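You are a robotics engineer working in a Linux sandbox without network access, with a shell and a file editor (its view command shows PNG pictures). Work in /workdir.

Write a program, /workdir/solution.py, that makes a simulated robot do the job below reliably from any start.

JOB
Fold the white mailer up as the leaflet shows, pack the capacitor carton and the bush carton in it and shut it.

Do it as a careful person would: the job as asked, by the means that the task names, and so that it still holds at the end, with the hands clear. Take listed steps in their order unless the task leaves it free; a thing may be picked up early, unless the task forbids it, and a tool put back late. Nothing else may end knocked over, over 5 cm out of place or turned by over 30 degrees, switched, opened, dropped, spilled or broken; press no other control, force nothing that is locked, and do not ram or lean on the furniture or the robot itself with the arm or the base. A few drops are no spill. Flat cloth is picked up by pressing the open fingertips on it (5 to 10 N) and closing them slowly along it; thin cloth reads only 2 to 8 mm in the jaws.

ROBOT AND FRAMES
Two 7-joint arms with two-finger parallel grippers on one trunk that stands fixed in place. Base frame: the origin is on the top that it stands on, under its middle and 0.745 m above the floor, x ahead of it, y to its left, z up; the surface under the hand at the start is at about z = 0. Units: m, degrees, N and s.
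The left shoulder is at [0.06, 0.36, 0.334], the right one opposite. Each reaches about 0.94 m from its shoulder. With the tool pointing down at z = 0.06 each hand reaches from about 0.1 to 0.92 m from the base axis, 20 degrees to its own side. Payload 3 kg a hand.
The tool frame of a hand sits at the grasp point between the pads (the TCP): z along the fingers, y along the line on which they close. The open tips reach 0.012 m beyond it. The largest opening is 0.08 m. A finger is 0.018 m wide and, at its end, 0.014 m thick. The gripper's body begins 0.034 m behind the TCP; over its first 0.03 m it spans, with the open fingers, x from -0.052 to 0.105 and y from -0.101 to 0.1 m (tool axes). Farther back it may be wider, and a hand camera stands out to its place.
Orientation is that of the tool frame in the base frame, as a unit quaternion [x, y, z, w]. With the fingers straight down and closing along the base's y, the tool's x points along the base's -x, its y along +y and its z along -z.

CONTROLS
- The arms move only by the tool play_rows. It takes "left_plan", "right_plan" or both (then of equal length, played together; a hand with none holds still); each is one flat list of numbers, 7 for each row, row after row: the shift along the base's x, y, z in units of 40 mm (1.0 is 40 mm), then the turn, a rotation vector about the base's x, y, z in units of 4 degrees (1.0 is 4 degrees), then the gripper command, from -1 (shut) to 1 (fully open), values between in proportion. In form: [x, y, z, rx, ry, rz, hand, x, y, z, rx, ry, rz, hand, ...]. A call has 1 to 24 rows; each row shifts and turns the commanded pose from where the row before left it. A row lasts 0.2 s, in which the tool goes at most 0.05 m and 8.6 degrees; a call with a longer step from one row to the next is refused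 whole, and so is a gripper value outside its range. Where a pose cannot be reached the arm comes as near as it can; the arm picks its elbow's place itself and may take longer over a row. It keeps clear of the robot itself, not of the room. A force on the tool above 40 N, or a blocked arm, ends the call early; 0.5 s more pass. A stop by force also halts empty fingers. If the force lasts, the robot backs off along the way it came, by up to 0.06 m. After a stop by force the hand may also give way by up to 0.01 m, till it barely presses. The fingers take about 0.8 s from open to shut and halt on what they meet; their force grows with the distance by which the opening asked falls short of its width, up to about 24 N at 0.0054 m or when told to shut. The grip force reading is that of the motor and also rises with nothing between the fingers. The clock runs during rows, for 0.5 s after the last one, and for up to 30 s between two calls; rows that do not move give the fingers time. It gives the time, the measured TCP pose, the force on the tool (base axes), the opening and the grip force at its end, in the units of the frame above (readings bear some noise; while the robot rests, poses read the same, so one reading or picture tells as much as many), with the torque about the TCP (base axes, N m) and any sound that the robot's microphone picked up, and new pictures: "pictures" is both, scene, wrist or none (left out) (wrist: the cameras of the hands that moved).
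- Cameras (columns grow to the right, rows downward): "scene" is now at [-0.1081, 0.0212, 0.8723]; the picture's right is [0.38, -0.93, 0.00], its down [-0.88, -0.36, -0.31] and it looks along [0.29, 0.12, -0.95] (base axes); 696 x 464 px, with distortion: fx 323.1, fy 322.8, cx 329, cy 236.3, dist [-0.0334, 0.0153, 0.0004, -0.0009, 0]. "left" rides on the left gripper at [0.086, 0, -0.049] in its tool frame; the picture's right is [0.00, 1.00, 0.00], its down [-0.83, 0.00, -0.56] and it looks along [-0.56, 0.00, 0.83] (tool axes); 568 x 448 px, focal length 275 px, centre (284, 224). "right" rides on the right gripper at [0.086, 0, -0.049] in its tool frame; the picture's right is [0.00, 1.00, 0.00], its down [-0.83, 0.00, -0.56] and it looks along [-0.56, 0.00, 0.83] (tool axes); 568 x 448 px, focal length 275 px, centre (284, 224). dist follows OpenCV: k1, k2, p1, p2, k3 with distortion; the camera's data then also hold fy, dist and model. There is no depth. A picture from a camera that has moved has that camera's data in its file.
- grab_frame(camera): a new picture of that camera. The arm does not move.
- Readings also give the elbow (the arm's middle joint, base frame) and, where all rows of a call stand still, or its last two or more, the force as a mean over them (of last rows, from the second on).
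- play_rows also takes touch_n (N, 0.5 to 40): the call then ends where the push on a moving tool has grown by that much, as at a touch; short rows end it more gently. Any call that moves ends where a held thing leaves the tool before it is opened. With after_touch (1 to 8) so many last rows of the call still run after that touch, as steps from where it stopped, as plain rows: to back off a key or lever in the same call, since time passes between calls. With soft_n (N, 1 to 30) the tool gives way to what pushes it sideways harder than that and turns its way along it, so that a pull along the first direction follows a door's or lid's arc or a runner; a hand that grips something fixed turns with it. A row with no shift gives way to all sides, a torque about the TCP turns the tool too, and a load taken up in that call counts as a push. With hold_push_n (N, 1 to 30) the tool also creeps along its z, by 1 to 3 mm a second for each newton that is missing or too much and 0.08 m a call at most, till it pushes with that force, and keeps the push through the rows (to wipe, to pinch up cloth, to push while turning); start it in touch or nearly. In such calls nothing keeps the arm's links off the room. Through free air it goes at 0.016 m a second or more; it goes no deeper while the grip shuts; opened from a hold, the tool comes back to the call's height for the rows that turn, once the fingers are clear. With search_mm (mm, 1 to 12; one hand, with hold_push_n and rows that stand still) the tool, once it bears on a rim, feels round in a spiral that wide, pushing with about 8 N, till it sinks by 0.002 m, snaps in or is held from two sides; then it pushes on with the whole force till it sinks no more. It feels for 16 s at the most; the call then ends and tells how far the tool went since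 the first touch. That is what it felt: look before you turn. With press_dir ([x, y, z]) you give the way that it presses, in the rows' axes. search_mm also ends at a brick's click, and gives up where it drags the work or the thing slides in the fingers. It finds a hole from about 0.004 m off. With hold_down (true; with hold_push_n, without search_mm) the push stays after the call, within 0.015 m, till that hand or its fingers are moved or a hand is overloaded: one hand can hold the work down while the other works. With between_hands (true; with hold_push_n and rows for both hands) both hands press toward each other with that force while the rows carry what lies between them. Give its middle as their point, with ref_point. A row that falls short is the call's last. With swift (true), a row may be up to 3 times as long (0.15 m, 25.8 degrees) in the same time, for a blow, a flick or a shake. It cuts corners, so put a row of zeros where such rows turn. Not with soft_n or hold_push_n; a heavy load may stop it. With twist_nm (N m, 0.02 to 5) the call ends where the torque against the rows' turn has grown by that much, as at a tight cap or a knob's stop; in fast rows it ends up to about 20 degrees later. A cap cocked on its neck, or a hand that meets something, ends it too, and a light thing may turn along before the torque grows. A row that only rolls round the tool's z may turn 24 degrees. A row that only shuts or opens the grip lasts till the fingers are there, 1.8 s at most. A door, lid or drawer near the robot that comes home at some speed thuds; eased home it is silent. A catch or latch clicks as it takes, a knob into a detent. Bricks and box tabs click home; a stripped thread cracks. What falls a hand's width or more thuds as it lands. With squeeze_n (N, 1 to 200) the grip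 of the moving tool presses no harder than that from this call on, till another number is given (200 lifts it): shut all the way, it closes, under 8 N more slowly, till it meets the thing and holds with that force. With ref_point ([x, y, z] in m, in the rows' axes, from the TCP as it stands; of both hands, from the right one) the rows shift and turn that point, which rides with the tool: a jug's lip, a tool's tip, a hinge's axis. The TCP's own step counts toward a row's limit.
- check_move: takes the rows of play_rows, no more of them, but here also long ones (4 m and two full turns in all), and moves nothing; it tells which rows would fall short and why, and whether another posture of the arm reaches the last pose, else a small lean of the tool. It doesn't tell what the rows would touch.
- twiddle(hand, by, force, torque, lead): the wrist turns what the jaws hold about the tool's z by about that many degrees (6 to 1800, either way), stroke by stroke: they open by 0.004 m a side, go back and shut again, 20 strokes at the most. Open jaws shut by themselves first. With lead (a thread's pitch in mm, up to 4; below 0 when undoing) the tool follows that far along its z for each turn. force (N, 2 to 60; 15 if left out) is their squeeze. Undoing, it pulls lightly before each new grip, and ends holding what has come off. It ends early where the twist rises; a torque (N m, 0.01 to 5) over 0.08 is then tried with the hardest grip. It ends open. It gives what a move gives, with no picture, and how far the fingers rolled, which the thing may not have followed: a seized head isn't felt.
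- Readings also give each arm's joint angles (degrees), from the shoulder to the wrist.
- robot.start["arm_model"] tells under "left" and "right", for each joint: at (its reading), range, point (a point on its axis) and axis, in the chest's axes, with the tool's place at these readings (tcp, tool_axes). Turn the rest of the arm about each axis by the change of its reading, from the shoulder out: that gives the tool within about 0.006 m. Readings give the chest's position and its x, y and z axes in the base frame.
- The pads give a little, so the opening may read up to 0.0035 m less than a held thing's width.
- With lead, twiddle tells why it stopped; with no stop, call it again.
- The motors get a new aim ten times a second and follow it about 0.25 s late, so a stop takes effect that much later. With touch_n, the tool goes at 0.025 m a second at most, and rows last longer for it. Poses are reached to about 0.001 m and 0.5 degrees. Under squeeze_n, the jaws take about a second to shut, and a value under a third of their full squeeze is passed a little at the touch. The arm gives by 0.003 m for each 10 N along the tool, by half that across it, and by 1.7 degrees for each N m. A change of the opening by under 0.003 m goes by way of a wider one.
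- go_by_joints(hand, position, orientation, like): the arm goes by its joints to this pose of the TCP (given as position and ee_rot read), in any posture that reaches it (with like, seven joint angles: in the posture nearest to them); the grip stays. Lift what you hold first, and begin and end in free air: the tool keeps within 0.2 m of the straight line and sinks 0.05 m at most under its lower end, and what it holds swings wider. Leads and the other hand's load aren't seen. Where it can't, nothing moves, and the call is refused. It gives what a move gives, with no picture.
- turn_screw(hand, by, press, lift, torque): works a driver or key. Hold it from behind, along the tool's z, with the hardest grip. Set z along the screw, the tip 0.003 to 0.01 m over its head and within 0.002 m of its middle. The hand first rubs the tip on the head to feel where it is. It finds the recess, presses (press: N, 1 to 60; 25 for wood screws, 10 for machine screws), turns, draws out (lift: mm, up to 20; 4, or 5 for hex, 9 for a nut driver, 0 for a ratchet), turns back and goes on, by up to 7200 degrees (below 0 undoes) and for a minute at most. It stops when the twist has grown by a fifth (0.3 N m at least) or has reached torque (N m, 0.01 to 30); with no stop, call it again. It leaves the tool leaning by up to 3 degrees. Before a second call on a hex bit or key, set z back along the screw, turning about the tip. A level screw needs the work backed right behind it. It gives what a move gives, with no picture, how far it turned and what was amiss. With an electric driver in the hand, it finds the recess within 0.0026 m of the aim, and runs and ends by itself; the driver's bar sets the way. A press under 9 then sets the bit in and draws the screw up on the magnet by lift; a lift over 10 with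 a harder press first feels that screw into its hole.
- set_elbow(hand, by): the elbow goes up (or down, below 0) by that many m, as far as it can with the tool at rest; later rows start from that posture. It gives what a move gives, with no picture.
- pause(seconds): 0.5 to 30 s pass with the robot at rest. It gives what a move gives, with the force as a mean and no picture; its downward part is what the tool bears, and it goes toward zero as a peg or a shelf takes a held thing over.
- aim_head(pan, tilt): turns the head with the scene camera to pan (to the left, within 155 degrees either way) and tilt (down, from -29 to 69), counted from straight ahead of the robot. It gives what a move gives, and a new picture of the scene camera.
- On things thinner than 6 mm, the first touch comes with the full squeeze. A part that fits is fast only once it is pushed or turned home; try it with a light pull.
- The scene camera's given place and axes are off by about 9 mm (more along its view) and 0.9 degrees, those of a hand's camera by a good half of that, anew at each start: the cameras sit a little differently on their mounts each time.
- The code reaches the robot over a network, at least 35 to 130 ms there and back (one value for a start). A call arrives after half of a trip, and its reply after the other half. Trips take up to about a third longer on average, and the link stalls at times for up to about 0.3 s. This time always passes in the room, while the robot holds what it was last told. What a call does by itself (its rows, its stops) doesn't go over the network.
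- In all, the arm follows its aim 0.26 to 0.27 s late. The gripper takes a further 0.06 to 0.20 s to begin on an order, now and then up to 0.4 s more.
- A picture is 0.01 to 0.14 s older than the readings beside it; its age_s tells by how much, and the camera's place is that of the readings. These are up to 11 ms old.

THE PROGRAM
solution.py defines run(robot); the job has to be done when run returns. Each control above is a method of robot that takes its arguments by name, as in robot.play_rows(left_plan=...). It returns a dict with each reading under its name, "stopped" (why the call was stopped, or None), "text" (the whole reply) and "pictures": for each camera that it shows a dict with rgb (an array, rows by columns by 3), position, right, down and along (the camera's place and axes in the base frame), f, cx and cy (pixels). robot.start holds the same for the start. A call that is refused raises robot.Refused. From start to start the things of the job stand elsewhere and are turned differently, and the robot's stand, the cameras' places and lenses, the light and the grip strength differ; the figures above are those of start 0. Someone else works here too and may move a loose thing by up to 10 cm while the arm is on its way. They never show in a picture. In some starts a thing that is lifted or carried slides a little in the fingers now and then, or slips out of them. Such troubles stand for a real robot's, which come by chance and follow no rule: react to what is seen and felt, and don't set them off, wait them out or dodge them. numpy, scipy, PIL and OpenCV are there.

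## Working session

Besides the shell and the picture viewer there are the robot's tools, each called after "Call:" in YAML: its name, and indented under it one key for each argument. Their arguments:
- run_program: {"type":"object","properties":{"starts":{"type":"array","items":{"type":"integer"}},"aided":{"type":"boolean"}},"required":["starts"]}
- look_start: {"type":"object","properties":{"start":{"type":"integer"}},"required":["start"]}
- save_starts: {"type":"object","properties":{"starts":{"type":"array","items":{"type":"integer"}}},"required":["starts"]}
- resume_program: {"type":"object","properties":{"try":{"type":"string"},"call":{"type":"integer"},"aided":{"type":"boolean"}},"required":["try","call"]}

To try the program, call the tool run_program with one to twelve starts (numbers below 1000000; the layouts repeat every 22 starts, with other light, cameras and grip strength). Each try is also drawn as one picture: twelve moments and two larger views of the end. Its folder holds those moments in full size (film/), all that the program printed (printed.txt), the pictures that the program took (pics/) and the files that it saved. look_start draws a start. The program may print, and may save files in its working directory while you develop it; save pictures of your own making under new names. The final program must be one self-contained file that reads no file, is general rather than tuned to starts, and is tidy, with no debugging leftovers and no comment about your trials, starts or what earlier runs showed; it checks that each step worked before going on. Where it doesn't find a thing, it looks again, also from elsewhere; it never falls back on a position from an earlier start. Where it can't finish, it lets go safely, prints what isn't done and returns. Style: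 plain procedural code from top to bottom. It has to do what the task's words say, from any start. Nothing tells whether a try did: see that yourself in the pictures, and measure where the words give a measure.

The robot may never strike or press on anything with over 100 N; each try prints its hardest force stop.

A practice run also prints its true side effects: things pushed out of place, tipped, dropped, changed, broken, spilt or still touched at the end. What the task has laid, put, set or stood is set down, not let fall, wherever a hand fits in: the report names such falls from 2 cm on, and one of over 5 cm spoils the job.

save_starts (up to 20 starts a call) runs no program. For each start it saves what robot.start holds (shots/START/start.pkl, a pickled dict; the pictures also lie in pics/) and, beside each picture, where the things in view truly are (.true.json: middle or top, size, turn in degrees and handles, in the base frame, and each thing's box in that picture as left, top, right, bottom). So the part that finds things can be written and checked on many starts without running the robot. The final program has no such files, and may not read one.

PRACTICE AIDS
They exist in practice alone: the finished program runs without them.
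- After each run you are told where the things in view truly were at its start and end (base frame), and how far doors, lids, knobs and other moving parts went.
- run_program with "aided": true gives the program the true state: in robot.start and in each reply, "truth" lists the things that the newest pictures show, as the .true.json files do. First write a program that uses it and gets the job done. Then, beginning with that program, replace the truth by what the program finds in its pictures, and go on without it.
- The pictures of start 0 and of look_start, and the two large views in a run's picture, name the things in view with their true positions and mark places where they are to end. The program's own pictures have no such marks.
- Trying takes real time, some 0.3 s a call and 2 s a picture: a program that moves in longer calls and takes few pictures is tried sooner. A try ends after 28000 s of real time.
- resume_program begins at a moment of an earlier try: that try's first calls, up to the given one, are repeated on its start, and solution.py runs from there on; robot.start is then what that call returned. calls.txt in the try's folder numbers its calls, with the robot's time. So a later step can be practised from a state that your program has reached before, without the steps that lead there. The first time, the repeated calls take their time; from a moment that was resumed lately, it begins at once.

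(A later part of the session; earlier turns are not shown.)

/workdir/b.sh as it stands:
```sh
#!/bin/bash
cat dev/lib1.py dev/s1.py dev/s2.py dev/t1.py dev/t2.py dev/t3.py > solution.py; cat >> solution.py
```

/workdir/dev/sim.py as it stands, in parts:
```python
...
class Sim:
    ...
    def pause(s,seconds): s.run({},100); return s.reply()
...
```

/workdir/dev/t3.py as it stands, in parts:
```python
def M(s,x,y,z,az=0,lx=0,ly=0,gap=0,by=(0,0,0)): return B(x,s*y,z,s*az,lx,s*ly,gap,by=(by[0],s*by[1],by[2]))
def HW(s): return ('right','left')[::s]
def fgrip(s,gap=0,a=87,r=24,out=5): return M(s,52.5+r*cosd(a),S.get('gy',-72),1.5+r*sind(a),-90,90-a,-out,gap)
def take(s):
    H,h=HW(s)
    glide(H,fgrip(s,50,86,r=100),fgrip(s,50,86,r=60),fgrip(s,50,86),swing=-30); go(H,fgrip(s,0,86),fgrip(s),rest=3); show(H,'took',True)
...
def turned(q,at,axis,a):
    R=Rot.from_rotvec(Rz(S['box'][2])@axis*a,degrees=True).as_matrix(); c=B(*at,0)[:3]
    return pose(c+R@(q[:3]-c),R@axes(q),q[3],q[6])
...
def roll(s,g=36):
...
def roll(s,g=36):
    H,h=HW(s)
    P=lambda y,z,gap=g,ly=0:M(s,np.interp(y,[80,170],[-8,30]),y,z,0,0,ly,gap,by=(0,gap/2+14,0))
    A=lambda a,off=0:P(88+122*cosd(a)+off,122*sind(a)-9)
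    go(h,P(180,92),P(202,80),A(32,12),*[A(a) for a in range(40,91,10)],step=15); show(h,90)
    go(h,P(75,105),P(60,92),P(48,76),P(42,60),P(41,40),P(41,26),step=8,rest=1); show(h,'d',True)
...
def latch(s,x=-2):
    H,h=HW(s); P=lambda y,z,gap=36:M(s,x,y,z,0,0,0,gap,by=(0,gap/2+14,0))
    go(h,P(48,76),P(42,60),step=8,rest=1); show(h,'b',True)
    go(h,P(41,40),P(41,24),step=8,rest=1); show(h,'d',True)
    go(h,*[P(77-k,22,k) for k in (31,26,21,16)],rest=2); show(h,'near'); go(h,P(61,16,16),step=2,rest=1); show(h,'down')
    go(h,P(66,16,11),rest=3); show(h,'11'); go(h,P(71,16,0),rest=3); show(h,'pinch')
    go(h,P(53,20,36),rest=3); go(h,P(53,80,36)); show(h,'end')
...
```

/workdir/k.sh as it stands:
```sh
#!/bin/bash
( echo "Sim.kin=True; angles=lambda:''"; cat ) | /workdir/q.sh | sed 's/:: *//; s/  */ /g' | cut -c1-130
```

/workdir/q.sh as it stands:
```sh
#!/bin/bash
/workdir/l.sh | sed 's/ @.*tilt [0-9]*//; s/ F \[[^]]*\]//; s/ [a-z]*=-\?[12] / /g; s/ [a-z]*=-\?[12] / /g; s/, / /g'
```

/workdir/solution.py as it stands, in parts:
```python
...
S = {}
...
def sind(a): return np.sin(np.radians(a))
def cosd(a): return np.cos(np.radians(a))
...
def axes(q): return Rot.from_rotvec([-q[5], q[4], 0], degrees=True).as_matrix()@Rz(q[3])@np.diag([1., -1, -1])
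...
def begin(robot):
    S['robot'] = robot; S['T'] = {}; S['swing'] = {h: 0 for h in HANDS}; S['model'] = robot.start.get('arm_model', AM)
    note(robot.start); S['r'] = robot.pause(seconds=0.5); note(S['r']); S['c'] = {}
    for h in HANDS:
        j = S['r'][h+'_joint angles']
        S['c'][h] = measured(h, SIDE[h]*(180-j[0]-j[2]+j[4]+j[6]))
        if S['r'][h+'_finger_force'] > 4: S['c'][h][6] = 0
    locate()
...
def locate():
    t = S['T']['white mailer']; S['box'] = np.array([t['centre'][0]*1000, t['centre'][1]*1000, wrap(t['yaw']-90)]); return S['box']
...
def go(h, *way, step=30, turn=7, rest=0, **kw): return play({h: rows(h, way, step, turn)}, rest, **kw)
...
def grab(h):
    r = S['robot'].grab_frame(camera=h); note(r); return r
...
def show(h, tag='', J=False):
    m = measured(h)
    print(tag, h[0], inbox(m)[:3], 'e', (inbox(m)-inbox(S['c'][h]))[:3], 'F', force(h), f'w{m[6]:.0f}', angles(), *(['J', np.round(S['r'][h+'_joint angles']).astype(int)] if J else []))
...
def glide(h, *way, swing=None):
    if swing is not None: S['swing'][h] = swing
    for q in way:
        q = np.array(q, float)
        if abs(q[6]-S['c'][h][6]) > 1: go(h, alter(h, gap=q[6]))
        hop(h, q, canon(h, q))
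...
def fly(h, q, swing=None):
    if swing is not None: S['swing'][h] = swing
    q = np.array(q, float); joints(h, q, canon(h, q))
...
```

Call:
resume_program:
  try: "085_start0"
  call: 175
  aided: true

```text
start 0: the program ran to its end; ended at 395 s after 20 calls; force stops 0; side effects: spares mailer front is still touched; picture: runs/086_start0/film.png
truly, at the start (base frame, m): white mailer middle [0.19, -0.055, 0.002], turned 111.0 degrees; capacitor carton middle [0.035, 0.228, 0.009], turned -47.0 degrees; white mailer inside top [0.187, -0.057, 0.003], turned 111.0 degrees; bush carton middle [0.17, 0.215, 0.009], turned -129.0 degrees; mailer leaflet middle [0.495, -0.199, 0.133], turned -80.0 degrees; yellow t-shirt middle [0.311, 0.308, 0.032], its own corners (two of the hem, then the upper outer ends) [[0.29, 0.365, 0.001], [0.337, 0.315, 0.001], [0.301, 0.202, 0.004], [0.275, 0.28, 0.001]], the middle of its top edge [0.278, 0.293, 0.059], 18% lying open; switch base leaflet middle [0.579, 0.662, 0.468], turned -90.0 degrees; green shorts middle [0.601, 0.264, 0.031], its own corners (two of the hem, then the upper outer ends) [[0.638, 0.233, 0.001], [0.675, 0.33, 0.002], [0.484, 0.33, 0.002], [0.559, 0.211, 0.002]], the middle of its top edge [0.5, 0.178, 0.001], 22% lying open; white mailer left front ear middle [0.304, -0.127, 0.002], turned to -0.0 degrees (shut 90.0, open 0.0); white mailer front wall middle [0.267, -0.026, 0.002], turned to 0.0 degrees (shut 90.0, open 0.0); white mailer right front ear middle [0.227, 0.075, 0.002], turned to -0.0 degrees (shut 90.0, open 0.0); white mailer left outer wall middle [0.233, -0.165, 0.002], turned to -0.0 degrees (shut 90.0, open 0.0); white mailer left wall top middle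 [0.245, -0.196, 0.002], turned to 0.0 degrees (shut 90.0, open 0.0); white mailer left inner wall middle [0.256, -0.226, 0.002], turned to 0.0 degrees (shut 90.0, open 0.0)
truly, at the end (base frame, m): white mailer middle [0.224, 0.009, 0.002], turned 102.0 degrees; capacitor carton middle [0.035, 0.228, 0.009], turned -47.0 degrees; white mailer inside top [0.22, 0.008, 0.003], turned 102.0 degrees; bush carton middle [0.17, 0.215, 0.009], turned -129.0 degrees; white mailer right front ear middle [0.237, 0.099, 0.032], turned to 89.4 degrees (shut 90.0, open 0.0); white mailer right inner wall middle [0.207, 0.089, 0.034], turned to 101.1 degrees (shut 90.0, open 0.0); white mailer right outer wall middle [0.206, 0.096, 0.032], turned to 89.6 degrees (shut 90.0, open 0.0); white mailer right wall top middle [0.207, 0.092, 0.062], turned to 78.0 degrees (shut 90.0, open 0.0); white mailer front wall middle [0.277, 0.02, 0.031], turned to 87.0 degrees (shut 90.0, open 0.0); white mailer left front ear middle [0.275, -0.076, 0.031], turned to 68.1 degrees (shut 90.0, open 0.0); white mailer left back ear middle [0.209, -0.092, 0.032], turned to 61.8 degrees (shut 90.0, open 0.0); white mailer left lid wing middle [0.177, -0.102, 0.111], turned to -1.3 degrees (shut 90.0, open 0.0); white mailer right back ear middle [0.174, 0.086, 0.033], turned to 89.4 degrees (shut 90.0, open 0.0); white mailer left outer wall middle [0.249, -0.106, 0.002], turned to 0.7 degrees (shut 90.0, open 0.0); white mailer left wall top middle [0.255, -0.138, 0.002], turned to 1.0 degrees (shut 90.0, open 0.0); white mailer lid middle [0.157, -0.005, 0.111], turned to -0.9 degrees (shut 90.0, open 0.0)
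truly, parts that move: white mailer left front ear turns from 90 (shut) to 0 (open) degrees: -0 at the start, -0 to 139.1 on the way, 68.1 at the end; white mailer front wall turns from 90 (shut) to 0 (open) degrees: 0 at the start, 0 to 87.2 on the way, 87 at the end; white mailer right front ear turns from 90 (shut) to 0 (open) degrees: -0 at the start, -0 to 89.4 on the way, 89.4 at the end; white mailer left outer wall turns from 90 (shut) to 0 (open) degrees: -0 at the start, -0 to 6.5 on the way, 0.7 at the end; white mailer left wall top turns from 90 (shut) to 0 (open) degrees: 0 at the start, 0 to 1.2 on the way, 1 at the end; white mailer left inner wall turns from 90 (shut) to 0 (open) degrees: 0 at the start, 0 to 1.3 on the way, 1 at the end; white mailer right wall top turns from 90 (shut) to 0 (open) degrees: 77.9 at the start, 77.9 to 78 on the way, 78 at the end; white mailer right inner wall turns from 90 (shut) to 0 (open) degrees: 101.2 at the start, 101.1 to 101.2 on the way, 101.1 at the end
  -5 -108]
on r [  26.6 -169.4    8.2] e [0.8 0.1 4.3] F [-2.2 -4.3 12. ] w80 F=87 B=82 |+ fe=89 be=89 o=90 t=78 i=101 |- fe=89 be=62 o=6 t=1 i=1 @[222.  14.  11.] 12 tilt 6
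20 r [  19.4 -161.5   45.5] e [ 0.  -0.2  0.9] F [0.6 1.5 0.6] w80 F=87 |+ fe=89 be=89 o=90 t=78 i=101 |- fe=71 be=62 o=5 t=1 i=1 w=-1 @[222.  13.  12.] 12 tilt 6
45 r [  12.3 -131.2   87.4] e [-0.3  1.2  0.2] F [-0.5  0.6 -0.1] w80 F=87 |+ fe=89 be=89 o=90 t=78 i=101 |- fe=71 be=62 o=5 t=1 i=1 w=-1 @[222.  13.  12.] 12 tilt 6
86 r [  7.  -77.7 111.7] e [-0.5  0.4  0.5] F [-0.  -0.1 -1.1] w36 F=87 B=82 lid=-1 |+ fe=89 be=89 o=90 t=78 i=101 |- fe=71 be=62 o=5 w=-1 @[222.  13.  12.] 12 tilt 6 J [  13  -10   50  165   20   22 -148]
rest r [  13.  -174.1  112.8] e [-1.3  0.1  1.2] F [-0.2 -0.8  0. ] w36 F=87 B=82 |+ fe=89 be=89 o=90 t=78 i=101 |- fe=71 be=62 o=5 t=1 i=1 w=-1 @[222.  13.  12.] 12 tilt 6
90 r [   1.8 -119.7  114.5] e [ 1.  -1.3  1.2] F [-0.8  0.6  0.1] w33 F=87 B=82 |+ fe=89 be=89 o=90 t=78 i=101 |- fe=71 be=62 o=1 t=1 w=-1 @[224.   9.   2.] 12 tilt 0 J [  12  -17   50  170   31   25 -160]
a r [ -1.3 -93.1  94.9] e [0.7 0.9 0.9] F [-0.1 -0.6 -0.2] w36 F=87 lid=-1 |+ fe=89 be=89 o=90 t=78 i=101 |- fe=71 be=62 o=1 t=1 w=-1 @[224.   9.   2.] 12 tilt 0 J [   6   -9   57  167   22   19 -151]
b r [ -1.7 -73.   60.3] e [0.3 1.  0.3] F [0.7 0.3 0.7] w36 F=87 B=82 |+ fe=89 be=89 o=90 t=78 i=101 |- fe=71 be=62 o=1 t=1 w=-1 @[224.   9.   2.] 12 tilt 0 J [   0    9   50  163  -33   13 -110]
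d r [ -2.9 -73.9  24.2] e [-0.9 -0.9  0.2] F [ 0.3 -0.2 -0.5] w36 F=87 B=82 |+ fe=89 be=89 o=90 t=78 i=101 |- fe=70 be=62 o=1 t=1 w=-1 @[224.   9.   2.] 12 tilt 0 J [ 17  18  29 158 -56  10 -92]
near r [ -2.8 -83.2  22.5] e [-0.8 -0.2  0.5] F [0.2 0.1 0. ] w16 F=87 B=82 |+ fe=89 be=89 o=90 t=78 i=101 |- fe=71 be=62 o=1 t=1 w=-1 @[224.   9.   2.] 12 tilt 0
down r [ -3.  -82.9  16. ] e [-1.   0.1  0. ] F [-1.1  0.2 -0.9] w16 F=87 B=82 |+ fe=89 be=89 o=90 t=78 i=101 |- fe=70 be=62 o=1 t=1 i=1 @[224.   9.   2.] 12 tilt 0
11 r [ -1.8 -85.4  16.2] e [0.2 0.1 0.2] F [-0.8 -0.1  0.2] w11 F=87 B=82 |+ fe=89 be=89 o=90 t=78 i=101 |- fe=70 be=62 o=1 t=1 i=1 @[225.   9.   2.] 12 tilt 0
pinch r [ -2.1 -85.5  16.2] e [-0.1 -0.5  0.2] F [-1.4 -0.5  0.4] w0 F=87 B=82 |+ fe=89 be=89 o=90 t=78 i=101 |- fe=78 be=62 o=1 t=1 i=1 @[225.   9.   2.] 13 tilt 0
end r [ -0.8 -86.2  79.6] e [ 1.2 -1.2 -0.4] F [-0.7 -0.1  0.6] w36 F=87 lid=-1 |+ fe=89 be=89 o=90 t=78 i=101 |- fe=68 be=62 o=1 t=1 w=-1 @[224.   9.   2.] 12 tilt 0
```

```bash
cd /workdir && cat >> dev/t3.py <<'E'
def strip(s,T=9,L=121.5):
    H,h=HW(s); U=lambda q,t=T:turned(q,(-52.5,0,0),[0,-1,0],t)
    def G(t): q=fgrip(s); q[:3]=U(fgrip(s,a=87-t),t)[:3]; return q
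    def P(a,off=0,dz=0,gap=0):
        r=L-a/20; q=M(s,27,88+r*cosd(a)+off,1.5+r*sind(a),0,0,np.interp(a,[0,60],[3,0]),gap); q[:3]=U(q,6)[:3]; q[:3]-=axes(q)@(0,s*(gap/2+14),-7+dz); return q
    go(H,G(T/2),G(T),rest=1); show(H,'raised',True); locate()
    go(h,P(0,5,55),P(0,10,20),P(0,10),step=20); show(h,'by',True)
    go(h,P(0,3),P(0),step=2,rest=1); show(h,'on')
    go(h,*[P(a) for a in (3,6,10,15,20)],rest=1); show(h,20)
    go(h,*[P(a) for a in (25,30,35,40,45)],rest=1); show(h,45)
    go(h,*[P(a,dz=(45-a)/20,gap=g) for a,g in ((52,5),(60,12),(68,20),(76,28),(86,36))],step=12,rest=1); show(h,86,True)
    go(H,G(0)); locate()
E
cat > /tmp/m.py <<'E'
def main():
    S['gy']=-64; S['c']['right'][6]=80; strip(-1); s=-1; h='right'
    P=lambda y,z,gap=36:M(s,-2,y,z,0,0,0,gap,by=(0,gap/2+14,0))
    go(h,P(88,112),P(75,105),P(62,94),step=8); show(h,'a',True); latch(-1); grab('right')
E
./b.sh < /tmp/m.py; sed -i "s/^NAMES = .*/NAMES = [('F', 'front wall'), ('B', 'back wall'),/" solution.py
```

```text
(no output)
```

Call:
resume_program:
  try: "085_start0"
  call: 175
  aided: true

```text
start 0: the program ran to its end; ended at 365 s after 3 calls; force stops 0; side effects: spares mailer front is still touched; picture: runs/087_start0/film.png
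truly, at the start (base frame, m): white mailer middle [0.19, -0.055, 0.002], turned 111.0 degrees; capacitor carton middle [0.035, 0.228, 0.009], turned -47.0 degrees; white mailer inside top [0.187, -0.057, 0.003], turned 111.0 degrees; bush carton middle [0.17, 0.215, 0.009], turned -129.0 degrees; mailer leaflet middle [0.495, -0.199, 0.133], turned -80.0 degrees; yellow t-shirt middle [0.311, 0.308, 0.032], its own corners (two of the hem, then the upper outer ends) [[0.29, 0.365, 0.001], [0.337, 0.315, 0.001], [0.301, 0.202, 0.004], [0.275, 0.28, 0.001]], the middle of its top edge [0.278, 0.293, 0.059], 18% lying open; switch base leaflet middle [0.579, 0.662, 0.468], turned -90.0 degrees; green shorts middle [0.601, 0.264, 0.031], its own corners (two of the hem, then the upper outer ends) [[0.638, 0.233, 0.001], [0.675, 0.33, 0.002], [0.484, 0.33, 0.002], [0.559, 0.211, 0.002]], the middle of its top edge [0.5, 0.178, 0.001], 22% lying open; white mailer left front ear middle [0.304, -0.127, 0.002], turned to -0.0 degrees (shut 90.0, open 0.0); white mailer front wall middle [0.267, -0.026, 0.002], turned to 0.0 degrees (shut 90.0, open 0.0); white mailer right front ear middle [0.227, 0.075, 0.002], turned to -0.0 degrees (shut 90.0, open 0.0); white mailer left outer wall middle [0.233, -0.165, 0.002], turned to -0.0 degrees (shut 90.0, open 0.0); white mailer left wall top middle [0.245, -0.196, 0.002], turned to 0.0 degrees (shut 90.0, open 0.0); white mailer left inner wall middle [0.256, -0.226, 0.002], turned to 0.0 degrees (shut 90.0, open 0.0)
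truly, at the end (base frame, m): white mailer middle [0.224, 0.01, 0.014], turned 102.0 degrees; capacitor carton middle [0.035, 0.228, 0.009], turned -47.0 degrees; white mailer inside top [0.22, 0.009, 0.015], turned 102.0 degrees; bush carton middle [0.17, 0.215, 0.009], turned -129.0 degrees; white mailer right front ear middle [0.236, 0.099, 0.048], turned to 89.4 degrees (shut 90.0, open 0.0); white mailer right inner wall middle [0.205, 0.089, 0.045], turned to 101.2 degrees (shut 90.0, open 0.0); white mailer right outer wall middle [0.203, 0.096, 0.044], turned to 89.6 degrees (shut 90.0, open 0.0); white mailer front wall middle [0.277, 0.021, 0.048], turned to 82.3 degrees (shut 90.0, open 0.0); white mailer right wall top middle [0.201, 0.092, 0.074], turned to 78.0 degrees (shut 90.0, open 0.0); white mailer left inner wall middle [0.262, -0.17, 0.016], turned to 1.2 degrees (shut 90.0, open 0.0); white mailer left wall top middle [0.255, -0.138, 0.015], turned to 1.2 degrees (shut 90.0, open 0.0); white mailer left outer wall middle [0.249, -0.106, 0.014], turned to 0.7 degrees (shut 90.0, open 0.0); white mailer back wall middle [0.167, -0.003, 0.038], turned to 82.3 degrees (shut 90.0, open 0.0); white mailer left front ear middle [0.275, -0.074, 0.048], turned to 70.6 degrees (shut 90.0, open 0.0); white mailer right lid wing middle [0.128, 0.09, 0.117], turned to -0.6 degrees (shut 90.0, open 0.0); white mailer left back ear middle [0.206, -0.092, 0.041], turned to 61.9 degrees (shut 90.0, open 0.0)
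truly, parts that move: white mailer left front ear turns from 90 (shut) to 0 (open) degrees: -0 at the start, -0 to 70.7 on the way, 70.6 at the end; white mailer front wall turns from 90 (shut) to 0 (open) degrees: 0 at the start, 0 to 86.7 on the way, 82.3 at the end; white mailer right front ear turns from 90 (shut) to 0 (open) degrees: -0 at the start, -0 to 89.4 on the way, 89.4 at the end; white mailer left outer wall turns from 90 (shut) to 0 (open) degrees: -0 at the start, -0 to 0.7 on the way, 0.7 at the end; white mailer left wall top turns from 90 (shut) to 0 (open) degrees: 0 at the start, 0 to 1.2 on the way, 1.2 at the end; white mailer left inner wall turns from 90 (shut) to 0 (open) degrees: 0 at the start, 0 to 1.2 on the way, 1.2 at the end; white mailer right inner wall turns from 90 (shut) to 0 (open) degrees: 101.2 at the start, 101.2 to 101.2 on the way, 101.2 at the end; white mailer right outer wall turns from 90 (shut) to 0 (open) degrees: 89.6 at the start, 89.6 to 89.6 on the way, 89.6 at the end
raised l [52.4 63.5 42.6] e [ 0.1 -0.5  0.7] F [-0.5 -0.2 -0.9] w2 F=85 B=82 |- fe=71 be=62 o=1 t=1 i=1 w=-1 @[224.  10.  16.] 12 tilt 3 J [ 12  12  31 165 -26   2 -10]
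   !! ['right hand out of reach, approached as far as the arm can: row 4 (row 4: joint 4 at its end (1 is at the shoulder); short by 0.015 m and 0.0 degrees)']
ABORT at [ 296.8 -211.2   56.5   12.4    0.4   -2.9    0. ] r [  25.2 -231.5   56.5] e [-1.2  1.6 54.4] F [ 0.3 -0.2 -0.3] w0 F=82 B=82 |- fe=71 be=62 o=1 t=1 i=1 @[224.  10.  14.] 12 tilt 5 J [ -55   -2   99  174   46    6 -194]
```

```bash
cd /workdir && cat >> dev/t3.py <<'E'
def dgrip(s,gap=0,r=13): return fgrip(s,gap,87,r,0)
def strip(s,T=70):
    H,h=HW(s); G=lambda t:turned(dgrip(s),(0,89*s,0),[-s,0,0],t)+[0,0,min(t,2),0,0,0,0]
    for a,b in ((0,20),(20,45),(45,T)): go(H,*[G(t) for t in np.linspace(a,b,6)[1:]],rest=1); show(H,b,True)
    go(H,*[G(t) for t in np.linspace(T,0,15)[1:]],rest=1); show(H,'down',True)
E
cat > /tmp/m.py <<'E'
def main():
    S['gy']=-64; S['c']['right'][6]=80; s=-1; H,h=HW(s); fly(h,[300,-620,220,-120,0,0,0],0)
    go(H,fgrip(s,20),rest=1); go(H,dgrip(s,20),step=3); show(H,'deep'); go(H,dgrip(s),rest=3); strip(s)
    fly(h,M(s,30,185,120,0,0,-8,0)); roll(s); latch(-1); grab('right')
E
( cat /tmp/m.py; cat <<'E'
begin(Sim((225,10,12),{})); locate=lambda:0; S['gy']=-64
fly('left',fgrip(-1),-30); main()
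E
) | ./k.sh; ./b.sh < /tmp/m.py; sed -i "s/^NAMES = .*/NAMES = [('F', 'front wall'), ('B', 'back wall'),/" solution.py
```

```text
deep w20 !Lpole:8 !Lshirt:1
20 w0 [23 11 32 149 -16 42 -9] !Lshirt:2
45 w0 [31 24 31 123 -19 83 -1] 
70 w0 [44 48 26 87 -21 121 3] 
down w0 [25 18 18 161 -34 5 -2] !Lshirt:2
90 w33 [41 -13 15 171 8 22 -144] !Rj4:173
a w36 [41 -6 18 168 6 17 -139] !gap23L.wristR.body
b w36 [40 5 17 165 -8 11 -127] !gap7L.wristR.body
d w36 [48 14 6 162 -21 4 -118] !gap6L.wristR.body
near w16 !gap9L.wristR.body
down w16 !gap13L.blockR.body
11 w11 !gap13L.blockR.body
pinch w0 !gap13L.blockR.body
end w36 !gap13L.blockR.body
```

Call:
resume_program:
  try: "085_start0"
  call: 175
  aided: true

```text
start 0: the program ran to its end; ended at 399 s after 21 calls; force stops 0; side effects: spares mailer front is still touched; picture: runs/088_start0/film.png
truly, at the start (base frame, m): white mailer middle [0.19, -0.055, 0.002], turned 111.0 degrees; capacitor carton middle [0.035, 0.228, 0.009], turned -47.0 degrees; white mailer inside top [0.187, -0.057, 0.003], turned 111.0 degrees; bush carton middle [0.17, 0.215, 0.009], turned -129.0 degrees; mailer leaflet middle [0.495, -0.199, 0.133], turned -80.0 degrees; yellow t-shirt middle [0.311, 0.308, 0.032], its own corners (two of the hem, then the upper outer ends) [[0.29, 0.365, 0.001], [0.337, 0.315, 0.001], [0.301, 0.202, 0.004], [0.275, 0.28, 0.001]], the middle of its top edge [0.278, 0.293, 0.059], 18% lying open; switch base leaflet middle [0.579, 0.662, 0.468], turned -90.0 degrees; green shorts middle [0.601, 0.264, 0.031], its own corners (two of the hem, then the upper outer ends) [[0.638, 0.233, 0.001], [0.675, 0.33, 0.002], [0.484, 0.33, 0.002], [0.559, 0.211, 0.002]], the middle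 of its top edge [0.5, 0.178, 0.001], 22% lying open; white mailer left front ear middle [0.304, -0.127, 0.002], turned to -0.0 degrees (shut 90.0, open 0.0); white mailer front wall middle [0.267, -0.026, 0.002], turned to 0.0 degrees (shut 90.0, open 0.0); white mailer right front ear middle [0.227, 0.075, 0.002], turned to -0.0 degrees (shut 90.0, open 0.0); white mailer left outer wall middle [0.233, -0.165, 0.002], turned to -0.0 degrees (shut 90.0, open 0.0); white mailer left wall top middle [0.245, -0.196, 0.002], turned to 0.0 degrees (shut 90.0, open 0.0); white mailer left inner wall middle [0.256, -0.226, 0.002], turned to 0.0 degrees (shut 90.0, open 0.0)
truly, at the end (base frame, m): white mailer middle [0.227, 0.007, 0.005], turned 102.0 degrees; capacitor carton middle [0.035, 0.228, 0.009], turned -47.0 degrees; white mailer inside top [0.223, 0.006, 0.007], turned 102.0 degrees; bush carton middle [0.17, 0.215, 0.009], turned -129.0 degrees; white mailer right front ear middle [0.238, 0.098, 0.031], turned to 89.5 degrees (shut 90.0, open 0.0); white mailer right inner wall middle [0.209, 0.088, 0.034], turned to 106.1 degrees (shut 90.0, open 0.0); white mailer right outer wall middle [0.208, 0.094, 0.031], turned to 89.7 degrees (shut 90.0, open 0.0); white mailer left back ear middle [0.21, -0.096, 0.04], turned to 54.3 degrees (shut 90.0, open 0.0); white mailer front wall middle [0.279, 0.02, 0.034], turned to 87.1 degrees (shut 90.0, open 0.0); white mailer right wall top middle [0.208, 0.093, 0.062], turned to 72.9 degrees (shut 90.0, open 0.0); white mailer left front ear middle [0.278, -0.075, 0.038], turned to 70.3 degrees (shut 90.0, open 0.0); white mailer left lid wing middle [0.179, -0.1, 0.118], turned to -1.3 degrees (shut 90.0, open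 0.0); white mailer left outer wall middle [0.252, -0.107, 0.016], turned to 12.2 degrees (shut 90.0, open 0.0); white mailer right back ear middle [0.175, 0.084, 0.033], turned to 89.5 degrees (shut 90.0, open 0.0); white mailer left wall top middle [0.259, -0.138, 0.025], turned to 3.9 degrees (shut 90.0, open 0.0); white mailer lid middle [0.159, -0.003, 0.114], turned to -0.8 degrees (shut 90.0, open 0.0)
truly, parts that move: white mailer left front ear turns from 90 (shut) to 0 (open) degrees: -0 at the start, -0 to 80.3 on the way, 70.3 at the end; white mailer front wall turns from 90 (shut) to 0 (open) degrees: 0 at the start, 0 to 87.2 on the way, 87.1 at the end; white mailer right front ear turns from 90 (shut) to 0 (open) degrees: -0 at the start, -0 to 89.5 on the way, 89.5 at the end; white mailer left outer wall turns from 90 (shut) to 0 (open) degrees: -0 at the start, -0 to 43.3 on the way, 12.2 at the end; white mailer left wall top turns from 90 (shut) to 0 (open) degrees: 0 at the start, 0 to 10.5 on the way, 3.9 at the end; white mailer left inner wall turns from 90 (shut) to 0 (open) degrees: 0 at the start, -0.9 to 1.3 on the way, -0.9 at the end; white mailer right inner wall turns from 90 (shut) to 0 (open) degrees: 101.2 at the start, 101.2 to 106.1 on the way, 106.1 at the end; white mailer right outer wall turns from 90 (shut) to 0 (open) degrees: 89.6 at the start, 89.6 to 89.7 on the way, 89.7 at the end
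deep l [52.8 64.7 15. ] e [-0.3  0.7  0.5] F [ 0.1 -0.3  0.1] w20 F=87 B=82 |- fe=71 be=62 o=1 @[225.  10.   2.] 12 tilt 0
20 l [52.6 49.5 69.1] e [-0.6 -0.4  1.2] F [0.2 1.  1.4] w2 F=87 B=82 |- fe=70 be=62 o=15 @[226.   3.  35.] 12 tilt 19 J [ 25  10  30 150 -15  42  -9]
45 l [ 53.2   8.9 122.7] e [ 0.  -0.1  2.3] F [-0.2 -0.1  5.2] w3 F=86 B=82 |- fe=72 be=63 o=23 t=10 @[231. -23.  71.] 11 tilt 38 J [ 32  23  30 124 -18  81  -3]
70 l [ 52.3 -48.9 152.9] e [-0.9  1.4  2.2] F [ 0.4 -0.2  1.4] w2 F=85 B=81 |- fe=80 be=76 o=43 t=9 @[239. -61.  86.] 12 tilt 55 J [ 45  47  25  88 -20 120   2]
down l [54.7 61.7 20.3] e [ 1.5 -2.3  5.8] F [-1.4 -5.6 18.1] w3 F=87 B=81 |- fe=70 be=62 o=17 @[229.   2.  16.] 13 tilt 9 J [ 25  16  19 161 -30   6  -5]
90 r [   0.3 -118.4  113.3] e [-0.6 -0.   0. ] F [-0.3 -0.4  0.2] w33 F=87 B=82 |- fe=70 be=62 o=12 t=4 i=-1 w=-1 @[228.   5.  10.] 13 tilt 5 J [  42  -12   14  171    6   22 -142]
a r [ -2.2 -93.9  94.2] e [-0.2  0.1  0.2] F [-0.6 -1.3  0.1] w36 F=87 |- fe=70 be=62 o=12 t=4 i=-1 w=-1 @[228.   5.   9.] 13 tilt 5 J [  42   -6   16  168    5   17 -139]
b r [ -1.7 -74.2  60.1] e [ 0.3 -0.2  0.1] F [-0.2 -0.5  0.2] w36 F=87 B=82 |- fe=70 be=62 o=12 t=4 w=-1 @[227.   6.   8.] 13 tilt 4 J [  42    5   15  165   -7   10 -128]
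d r [ -0.9 -73.   24.1] e [ 1.1 -0.   0.1] F [-0.4  0.6  0.5] w36 F=87 B=82 |- fe=70 be=62 o=12 t=4 i=-1 w=-1 @[227.   6.   7.] 13 tilt 4 J [  49   14    5  162  -19    4 -119]
near r [ -0.7 -82.8  22.8] e [1.3 0.2 0.8] F [ 0.1  0.2 -0.3] w16 F=87 B=82 |- fe=70 be=62 o=12 t=4 i=-1 w=-1 @[227.   6.   7.] 13 tilt 4
down r [ -1.8 -83.3  17.2] e [ 0.2 -0.3  1.2] F [1.2 0.2 0.2] w16 F=87 B=82 |- fe=70 be=60 o=12 t=4 i=-1 w=-1 @[227.   6.   7.] 12 tilt 3
11 r [ -2.5 -85.5  17.2] e [-0.5 -0.   1.2] F [ 0.2 -0.  -0. ] w11 F=87 B=82 |- fe=70 be=59 o=12 t=4 i=-1 w=-1 @[227.   7.   6.] 12 tilt 3
pinch r [ -2.5 -85.5  17.2] e [-0.5 -0.5  1.2] F [-0.2  0.1 -0.3] w0 F=87 B=82 |- fe=70 be=59 o=12 t=4 i=-1 w=-1 @[227.   7.   6.] 12 tilt 3
end r [ -4.7 -84.3  80.8] e [-2.7  0.7  0.8] F [-0.5  0.  -0.4] w36 F=87 B=82 |- fe=70 be=54 o=12 t=4 w=-1 @[227.   7.   5.] 12 tilt 2
```

```bash
cd /workdir && cat >> dev/t3.py <<'E'
def sgrip(s,gap=0,z=18): return M(s,0,85,z,0,0,0,gap)
def tip(s,T=80):
    H,h=HW(s); G=lambda t:turned(sgrip(-s),(0,89*s,0),[-s,0,0],t)+[0,0,min(t,1),0,0,0,0]
    for a,b in ((0,45),(45,T)): go(H,*[G(t) for t in np.linspace(a,b,9)[1:]],rest=1); show(H,b,True)
    S['robot'].pause(seconds=10)
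    go(H,*[G(t) for t in np.linspace(T,0,17)[1:]],rest=1); show(H,'down',True)
E
cat > /tmp/m.py <<'E'
def main():
    S['gy']=-64; S['c']['right'][6]=80; s=-1; H,h=HW(s); fly(h,[250,-620,220,-120,0,0,0],0)
    go(H,fgrip(s,30),rest=1); go(H,fgrip(s,30,r=75)); glide(H,sgrip(1,36,75),swing=0); go(H,sgrip(1,36),step=15); go(H,sgrip(1),rest=3); show(H,'side',True); tip(s)
    go(H,sgrip(1,36),rest=1); go(H,sgrip(1,36,80)); locate(); take(s)
    fly(h,M(s,30,185,120,0,0,-8,0)); roll(s); latch(-1); grab('right')
E
( cat /tmp/m.py; cat <<'E'
begin(Sim((225,10,12),{})); locate=lambda:0; S['gy']=-64
fly('left',fgrip(-1),-30); main()
E
) | ./k.sh | head -5; ./b.sh < /tmp/m.py; sed -i "s/^NAMES = .*/NAMES = [('F', 'front wall'), ('B', 'back wall'),/" solution.py
```

```text
side w0 [61 13 0 170 0 -2 -107] !Lpole:6 !Lshirt:2 !~l:4 !Lj4:173
45 w0 [78 16 -10 129 -5 80 -98] 
80 w0 [78 53 -9 74 -6 132 -102] 
down w0 [62 13 1 170 8 -2 -113] 
took w0 [24 16 18 164 -29 -1 -7] !Lj4:173 !~l:10 !Lpole:4 !Lshirt:1
```

Call:
resume_program:
  try: "085_start0"
  call: 175
  aided: true

```text
start 0: the program ran to its end; ended at 445 s after 42 calls; force stops 0; side effects: spares mailer front is still touched; picture: runs/089_start0/film.png
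truly, at the start (base frame, m): white mailer middle [0.19, -0.055, 0.002], turned 111.0 degrees; capacitor carton middle [0.035, 0.228, 0.009], turned -47.0 degrees; white mailer inside top [0.187, -0.057, 0.003], turned 111.0 degrees; bush carton middle [0.17, 0.215, 0.009], turned -129.0 degrees; mailer leaflet middle [0.495, -0.199, 0.133], turned -80.0 degrees; yellow t-shirt middle [0.311, 0.308, 0.032], its own corners (two of the hem, then the upper outer ends) [[0.29, 0.365, 0.001], [0.337, 0.315, 0.001], [0.301, 0.202, 0.004], [0.275, 0.28, 0.001]], the middle of its top edge [0.278, 0.293, 0.059], 18% lying open; switch base leaflet middle [0.579, 0.662, 0.468], turned -90.0 degrees; green shorts middle [0.601, 0.264, 0.031], its own corners (two of the hem, then the upper outer ends) [[0.638, 0.233, 0.001], [0.675, 0.33, 0.002], [0.484, 0.33, 0.002], [0.559, 0.211, 0.002]], the middle of its top edge [0.5, 0.178, 0.001], 22% lying open; white mailer left front ear middle [0.304, -0.127, 0.002], turned to -0.0 degrees (shut 90.0, open 0.0); white mailer front wall middle [0.267, -0.026, 0.002], turned to 0.0 degrees (shut 90.0, open 0.0); white mailer right front ear middle [0.227, 0.075, 0.002], turned to -0.0 degrees (shut 90.0, open 0.0); white mailer left outer wall middle [0.233, -0.165, 0.002], turned to -0.0 degrees (shut 90.0, open 0.0); white mailer left wall top middle [0.245, -0.196, 0.002], turned to 0.0 degrees (shut 90.0, open 0.0); white mailer left inner wall middle [0.256, -0.226, 0.002], turned to 0.0 degrees (shut 90.0, open 0.0)
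truly, at the end (base frame, m): white mailer middle [0.224, 0.009, 0.002], turned 102.0 degrees; capacitor carton middle [0.035, 0.228, 0.009], turned -47.0 degrees; white mailer inside top [0.22, 0.009, 0.003], turned 102.0 degrees; bush carton middle [0.17, 0.215, 0.009], turned -129.0 degrees; white mailer left wall top middle [0.242, -0.074, 0.061], turned to 81.0 degrees (shut 90.0, open 0.0); white mailer right front ear middle [0.237, 0.099, 0.031], turned to 89.4 degrees (shut 90.0, open 0.0); white mailer right inner wall middle [0.207, 0.089, 0.033], turned to 102.6 degrees (shut 90.0, open 0.0); white mailer left inner wall middle [0.241, -0.07, 0.033], turned to 98.2 degrees (shut 90.0, open 0.0); white mailer right outer wall middle [0.206, 0.096, 0.031], turned to 89.6 degrees (shut 90.0, open 0.0); white mailer left outer wall middle [0.243, -0.077, 0.031], turned to 89.5 degrees (shut 90.0, open 0.0); white mailer right wall top middle [0.206, 0.093, 0.061], turned to 76.5 degrees (shut 90.0, open 0.0); white mailer front wall middle [0.277, 0.021, 0.031], turned to 86.4 degrees (shut 90.0, open 0.0); white mailer left back ear middle [0.21, -0.081, 0.032], turned to 89.4 degrees (shut 90.0, open 0.0); white mailer left front ear middle [0.272, -0.067, 0.031], turned to 89.4 degrees (shut 90.0, open 0.0); white mailer left lid wing middle [0.179, -0.101, 0.111], turned to -0.4 degrees (shut 90.0, open 0.0); white mailer right back ear middle [0.174, 0.086, 0.032], turned to 89.4 degrees (shut 90.0, open 0.0)
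truly, parts that move: white mailer left front ear turns from 90 (shut) to 0 (open) degrees: -0 at the start, -0 to 90 on the way, 89.4 at the end; white mailer front wall turns from 90 (shut) to 0 (open) degrees: 0 at the start, 0 to 86.7 on the way, 86.4 at the end; white mailer right front ear turns from 90 (shut) to 0 (open) degrees: -0 at the start, -0 to 90 on the way, 89.4 at the end; white mailer left outer wall turns from 90 (shut) to 0 (open) degrees: -0 at the start, -0 to 90.4 on the way, 89.5 at the end; white mailer left wall top turns from 90 (shut) to 0 (open) degrees: 0 at the start, 0 to 85.1 on the way, 81 at the end; white mailer left inner wall turns from 90 (shut) to 0 (open) degrees: 0 at the start, 0 to 107.4 on the way, 98.2 at the end; white mailer right inner wall turns from 90 (shut) to 0 (open) degrees: 101.2 at the start, 101.2 to 103.5 on the way, 102.6 at the end; white mailer right outer wall turns from 90 (shut) to 0 (open) degrees: 89.6 at the start, 89.6 to 90.4 on the way, 89.6 at the end
side l [ 0.2 86.  19.1] e [0.2 1.  1.1] F [-0.1 -0.2  0.3] w9 F=87 B=82 |- fe=71 be=62 @[225.  11.   2.] 12 tilt 0 J [  60   12    0  170   -3   -2 -105]
   !! ['heard: click, click']
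45 l [  0.   21.2 138.6] e [ 0.  -0.1  1.9] F [0.4 1.3 2.6] w11 F=86 B=82 |- fe=70 be=62 o=20 @[232. -26.  72.] 12 tilt 37 J [ 74  15  -6 129  -6  80 -97]
80 l [  0.3 -76.5 176.9] e [ 0.3 -0.   1.4] F [2.  2.4 7. ] w19 F=86 B=82 |- fe=72 be=64 o=24 w=-1 @[ 250. -108.   97.] 12 tilt 51 J [ 41  62  45  73 -26 139 -73]
down l [ 0.1 84.8 19.6] e [ 0.1 -0.2  1.6] F [1.7 0.4 6. ] w9 F=86 B=82 |- fe=78 be=73 o=34 @[225.  10.   2.] 12 tilt 0 J [ -4  22  45 161 -80  16 -49]
took l [53.7 63.8 25. ] e [-0.1 -0.2 -0.5] F [-0.1  0.2  3.4] w3 F=86 B=82 |- fe=78 be=72 o=32 @[225.   9.   2.] 12 tilt 0 J [ 24  16  19 164 -29  -1  -8]
90 r [   1.9 -118.5  113.7] e [ 1.1 -0.1  0.4] F [ 0.2 -1.   0.6] w32 F=86 B=82 |- fe=88 be=88 o=83 t=11 i=5 @[224.  10.   2.] 12 tilt 0 J [  42  -13   14  171    7   22 -143]
a r [ -0.6 -94.7  94.4] e [ 1.4 -0.7  0.4] F [0.  0.1 2.8] w36 F=86 |- fe=90 be=90 o=90 t=26 i=13 @[224.  10.   2.] 12 tilt 0 J [  42   -6   16  168    5   17 -140]
b r [ -1.7 -74.5  60.8] e [ 0.3 -0.5  0.8] F [ 0.9 -0.9  3.1] w36 F=86 B=82 |- fe=90 be=90 o=90 t=80 i=14 @[224.  10.   2.] 12 tilt 0 J [  42    5   16  165   -7   10 -128]
d r [ -2.2 -72.5  23.8] e [-0.2  0.5 -0.2] F [-0.5  1.5  0.2] w36 F=86 B=83 |- fe=90 be=90 o=90 t=85 i=61 @[224.   9.   2.] 12 tilt 0 J [  49   14    5  163  -19    4 -119]
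   !! ['stopped in row 6 (right hand): the held thing left the tool; the commanded pose is now the measured one']
near r [ -2.7 -83.5  22.5] e [0. 0. 0.] F [ 0.3 -0.1  1.5] w16 F=86 B=83 |- fe=90 be=90 o=90 t=72 i=107 @[224.  10.   2.] 12 tilt 0
   !! ['heard: click, click']
down r [ -1.7 -82.5  16.7] e [0.3 0.5 0.7] F [ 0.1 -0.3  1.5] w16 F=86 B=83 |- fe=89 be=89 o=90 t=80 i=99 @[224.  10.   2.] 12 tilt 0
11 r [ -2.1 -83.8  16.6] e [-0.1  1.7  0.6] F [1.  1.7 3.7] w11 F=86 B=83 |- fe=89 be=89 o=90 t=80 i=99 @[224.  10.   2.] 12 tilt 0
pinch r [ -2.  -84.3  16.6] e [0.  0.7 0.6] F [-0.6 -0.5  3.7] w9 F=86 B=83 |- fe=90 be=90 o=90 t=81 i=99 @[224.  10.   2.] 12 tilt 0
end r [ -1.7 -84.   79.6] e [ 0.3  1.  -0.4] F [-0.1  0.4  0.2] w36 F=86 |- fe=89 be=89 o=90 t=81 i=98 @[224.   9.   2.] 12 tilt 0
```

```bash
cd /workdir
cat >> dev/t3.py <<'E'
def stand(s,at=(195,80),T0=58,T=88):
    H,h=HW(s); b0=S['box'].copy(); b1=np.array([at[0],-s*at[1],0])
    def G(t,f,dz=0,k=1): S['box']=b0+(b1-b0)*k; return turned(fgrip(s),(0,88*s,0),[-s,0,0],t)+[0,0,124*sind(f)+dz,0,0,0,0]
    go(H,*[G(T0*k,T0*k,min(12,120*k),k) for k in np.linspace(0,1,16)[1:]],rest=1); show(H,'up',True)
    for a,b in ((0,.3),(.3,.6),(.6,1)): go(H,*[G(T0+(T-T0)*k,T0*(1-k),2*k) for k in np.linspace(a,b,7)],rest=1); show(H,b,True)
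    S['robot'].pause(seconds=15); show(H,'held')
    go(H,*[G(T*k,0,min(3,30*k),k) for k in np.linspace(1,0,20)[1:]],rest=1); show(H,'down',True)
E
cat > /tmp/m.py <<'E'
def main():
    S['gy']=-64; S['c']['right'][6]=80; s=-1; H,h=HW(s); fly(h,[250,-620,220,-120,0,0,0],0)
    stand(s,(195,130))
E
( cat /tmp/m.py; cat <<'E'
begin(Sim((225,10,12),{})); locate=lambda:0; S['gy']=-64
fly('left',fgrip(-1),-30); main()
S['box']=np.array([248,-76,0]); fly('left',[300,560,330,90,0,0,0],0); fly('right',fgrip(1),-30); stand(1,(205,150))
E
) | ./k.sh ; ./b.sh < /tmp/m.py; sed -i "s/^NAMES = .*/NAMES = [('F', 'front wall'), ('B', 'back wall'),/" solution.py
```

```text
up w0 [-23 -19 86 133 -6 96 -32] !Lpole:8 !Lshirt:2
0.3 w0 [-46 -30 110 125 -2 100 -35] !Lpost:-15
0.6 w0 [-55 -42 120 116 0 106 -39] !Lpost:-58
1 w0 [-64 -58 129 101 2 115 -41] !Lpost:-58
held w0 
down w0 [-85 -17 151 157 77 12 -86] !Lpost:-58 !Lj5:77 !Lpole:8 !Lshirt:2
up w0 [-23 -34 83 136 1 94 -45] !Rleaf:6 !Rpost:-17
0.3 w0 [-40 -38 102 128 1 98 -43] !Rpost:-33
0.6 w0 [-50 -47 113 120 3 104 -44] !Rpost:-58
1 w0 [-60 -61 124 105 3 113 -45] !Rpost:-58
held w0 
down w0 [-98 -15 152 160 72 13 -106] !Rpost:-58 !Rleaf:6
```

Call:
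resume_program:
  try: "085_start0"
  call: 175
  aided: true

```text
start 0: the program ran to its end; ended at 396 s after 8 calls; force stops 0; side effects: spares mailer front is still touched; picture: runs/090_start0/film.png
truly, at the start (base frame, m): white mailer middle [0.19, -0.055, 0.002], turned 111.0 degrees; capacitor carton middle [0.035, 0.228, 0.009], turned -47.0 degrees; white mailer inside top [0.187, -0.057, 0.003], turned 111.0 degrees; bush carton middle [0.17, 0.215, 0.009], turned -129.0 degrees; mailer leaflet middle [0.495, -0.199, 0.133], turned -80.0 degrees; yellow t-shirt middle [0.311, 0.308, 0.032], its own corners (two of the hem, then the upper outer ends) [[0.29, 0.365, 0.001], [0.337, 0.315, 0.001], [0.301, 0.202, 0.004], [0.275, 0.28, 0.001]], the middle of its top edge [0.278, 0.293, 0.059], 18% lying open; switch base leaflet middle [0.579, 0.662, 0.468], turned -90.0 degrees; green shorts middle [0.601, 0.264, 0.031], its own corners (two of the hem, then the upper outer ends) [[0.638, 0.233, 0.001], [0.675, 0.33, 0.002], [0.484, 0.33, 0.002], [0.559, 0.211, 0.002]], the middle of its top edge [0.5, 0.178, 0.001], 22% lying open; white mailer left front ear middle [0.304, -0.127, 0.002], turned to -0.0 degrees (shut 90.0, open 0.0); white mailer front wall middle [0.267, -0.026, 0.002], turned to 0.0 degrees (shut 90.0, open 0.0); white mailer right front ear middle [0.227, 0.075, 0.002], turned to -0.0 degrees (shut 90.0, open 0.0); white mailer left outer wall middle [0.233, -0.165, 0.002], turned to -0.0 degrees (shut 90.0, open 0.0); white mailer left wall top middle [0.245, -0.196, 0.002], turned to 0.0 degrees (shut 90.0, open 0.0); white mailer left inner wall middle [0.256, -0.226, 0.002], turned to 0.0 degrees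 (shut 90.0, open 0.0)
truly, at the end (base frame, m): white mailer middle [0.222, 0.019, 0.004], turned 102.0 degrees; capacitor carton middle [0.035, 0.228, 0.009], turned -47.0 degrees; white mailer inside top [0.218, 0.018, 0.005], turned 102.0 degrees; bush carton middle [0.17, 0.215, 0.009], turned -129.0 degrees; white mailer right front ear middle [0.235, 0.109, 0.032], turned to 89.5 degrees (shut 90.0, open 0.0); white mailer front wall middle [0.275, 0.031, 0.034], turned to 85.8 degrees (shut 90.0, open 0.0); white mailer right inner wall middle [0.205, 0.1, 0.034], turned to 106.7 degrees (shut 90.0, open 0.0); white mailer right outer wall middle [0.203, 0.106, 0.032], turned to 89.7 degrees (shut 90.0, open 0.0); white mailer right wall top middle [0.203, 0.104, 0.062], turned to 72.2 degrees (shut 90.0, open 0.0); white mailer back wall middle [0.166, 0.008, 0.033], turned to 81.8 degrees (shut 90.0, open 0.0); white mailer left front ear middle [0.271, -0.062, 0.036], turned to 76.9 degrees (shut 90.0, open 0.0); white mailer right lid wing middle [0.132, 0.104, 0.11], turned to -0.5 degrees (shut 90.0, open 0.0); white mailer lid middle [0.153, 0.007, 0.112], turned to -0.4 degrees (shut 90.0, open 0.0); white mailer left back ear middle [0.206, -0.078, 0.036], turned to 70.8 degrees (shut 90.0, open 0.0); white mailer left outer wall middle [0.244, -0.092, 0.022], turned to 31.3 degrees (shut 90.0, open 0.0); white mailer left wall top middle [0.25, -0.118, 0.04], turned to 24.1 degrees (shut 90.0, open 0.0)
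truly, parts that move: white mailer left front ear turns from 90 (shut) to 0 (open) degrees: -0 at the start, -0 to 85.4 on the way, 76.9 at the end; white mailer front wall turns from 90 (shut) to 0 (open) degrees: 0 at the start, 0 to 86.7 on the way, 85.8 at the end; white mailer right front ear turns from 90 (shut) to 0 (open) degrees: -0 at the start, -0 to 89.7 on the way, 89.5 at the end; white mailer left outer wall turns from 90 (shut) to 0 (open) degrees: -0 at the start, -0 to 72.2 on the way, 31.3 at the end; white mailer left wall top turns from 90 (shut) to 0 (open) degrees: 0 at the start, 0 to 24.3 on the way, 24.1 at the end; white mailer left inner wall turns from 90 (shut) to 0 (open) degrees: 0 at the start, 0 to 1.2 on the way, 1.2 at the end; white mailer right inner wall turns from 90 (shut) to 0 (open) degrees: 101.2 at the start, 101.2 to 106.8 on the way, 106.7 at the end; white mailer right outer wall turns from 90 (shut) to 0 (open) degrees: 89.6 at the start, 89.5 to 89.7 on the way, 89.7 at the end
up l [ 53.7 -28.3 259.1] e [-0.   0.8 -0.5] F [-0.3  0.6 -0.7] w2 F=82 B=82 |- fe=70 be=62 o=1 @[195.  92. 190.] 0 tilt 58 J [  3  -2  63 132 -16  99 -19]
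0.3 l [ 52.7 -52.  231.6] e [-1.   0.   0.4] F [0.  0.7 1.1] w2 F=82 B=82 |- fe=70 be=61 o=18 @[194.  79. 161.] -1 tilt 67 J [ 11  22  60 123 -26 111  -2]
0.6 l [ 54.3 -75.8 204.5] e [0.6 0.2 0.9] F [0.2 1.1 4. ] w2 F=83 B=82 |- fe=70 be=62 o=22 @[195.  66. 136.] -3 tilt 76 J [ 23  36  51 113 -29 120   6]
1 l [  53.  -108.3  156.4] e [-0.7 -0.2  1.6] F [1.2 1.4 5.8] w5 F=81 B=81 |- fe=85 be=85 o=72 t=24 @[188.  49. 110.] -68 tilt 86 J [ 36  52  42  98 -31 130  10]
held l [  53.  -108.3  156.4] e [-0.7 -0.2  1.6] F [1.2 1.4 5.8] w5 F=81 B=81 |- fe=85 be=85 o=72 t=24 @[188.  49. 110.] -68 tilt 86
down l [53.1 63.2 27.1] e [-0.7 -0.8  1.6] F [-0.4  0.2 -0.6] w3 F=86 B=82 |- fe=77 be=71 o=31 t=24 @[222.  19.   4.] 12 tilt 1 J [  4  20  32 160 -62   5  18]
```

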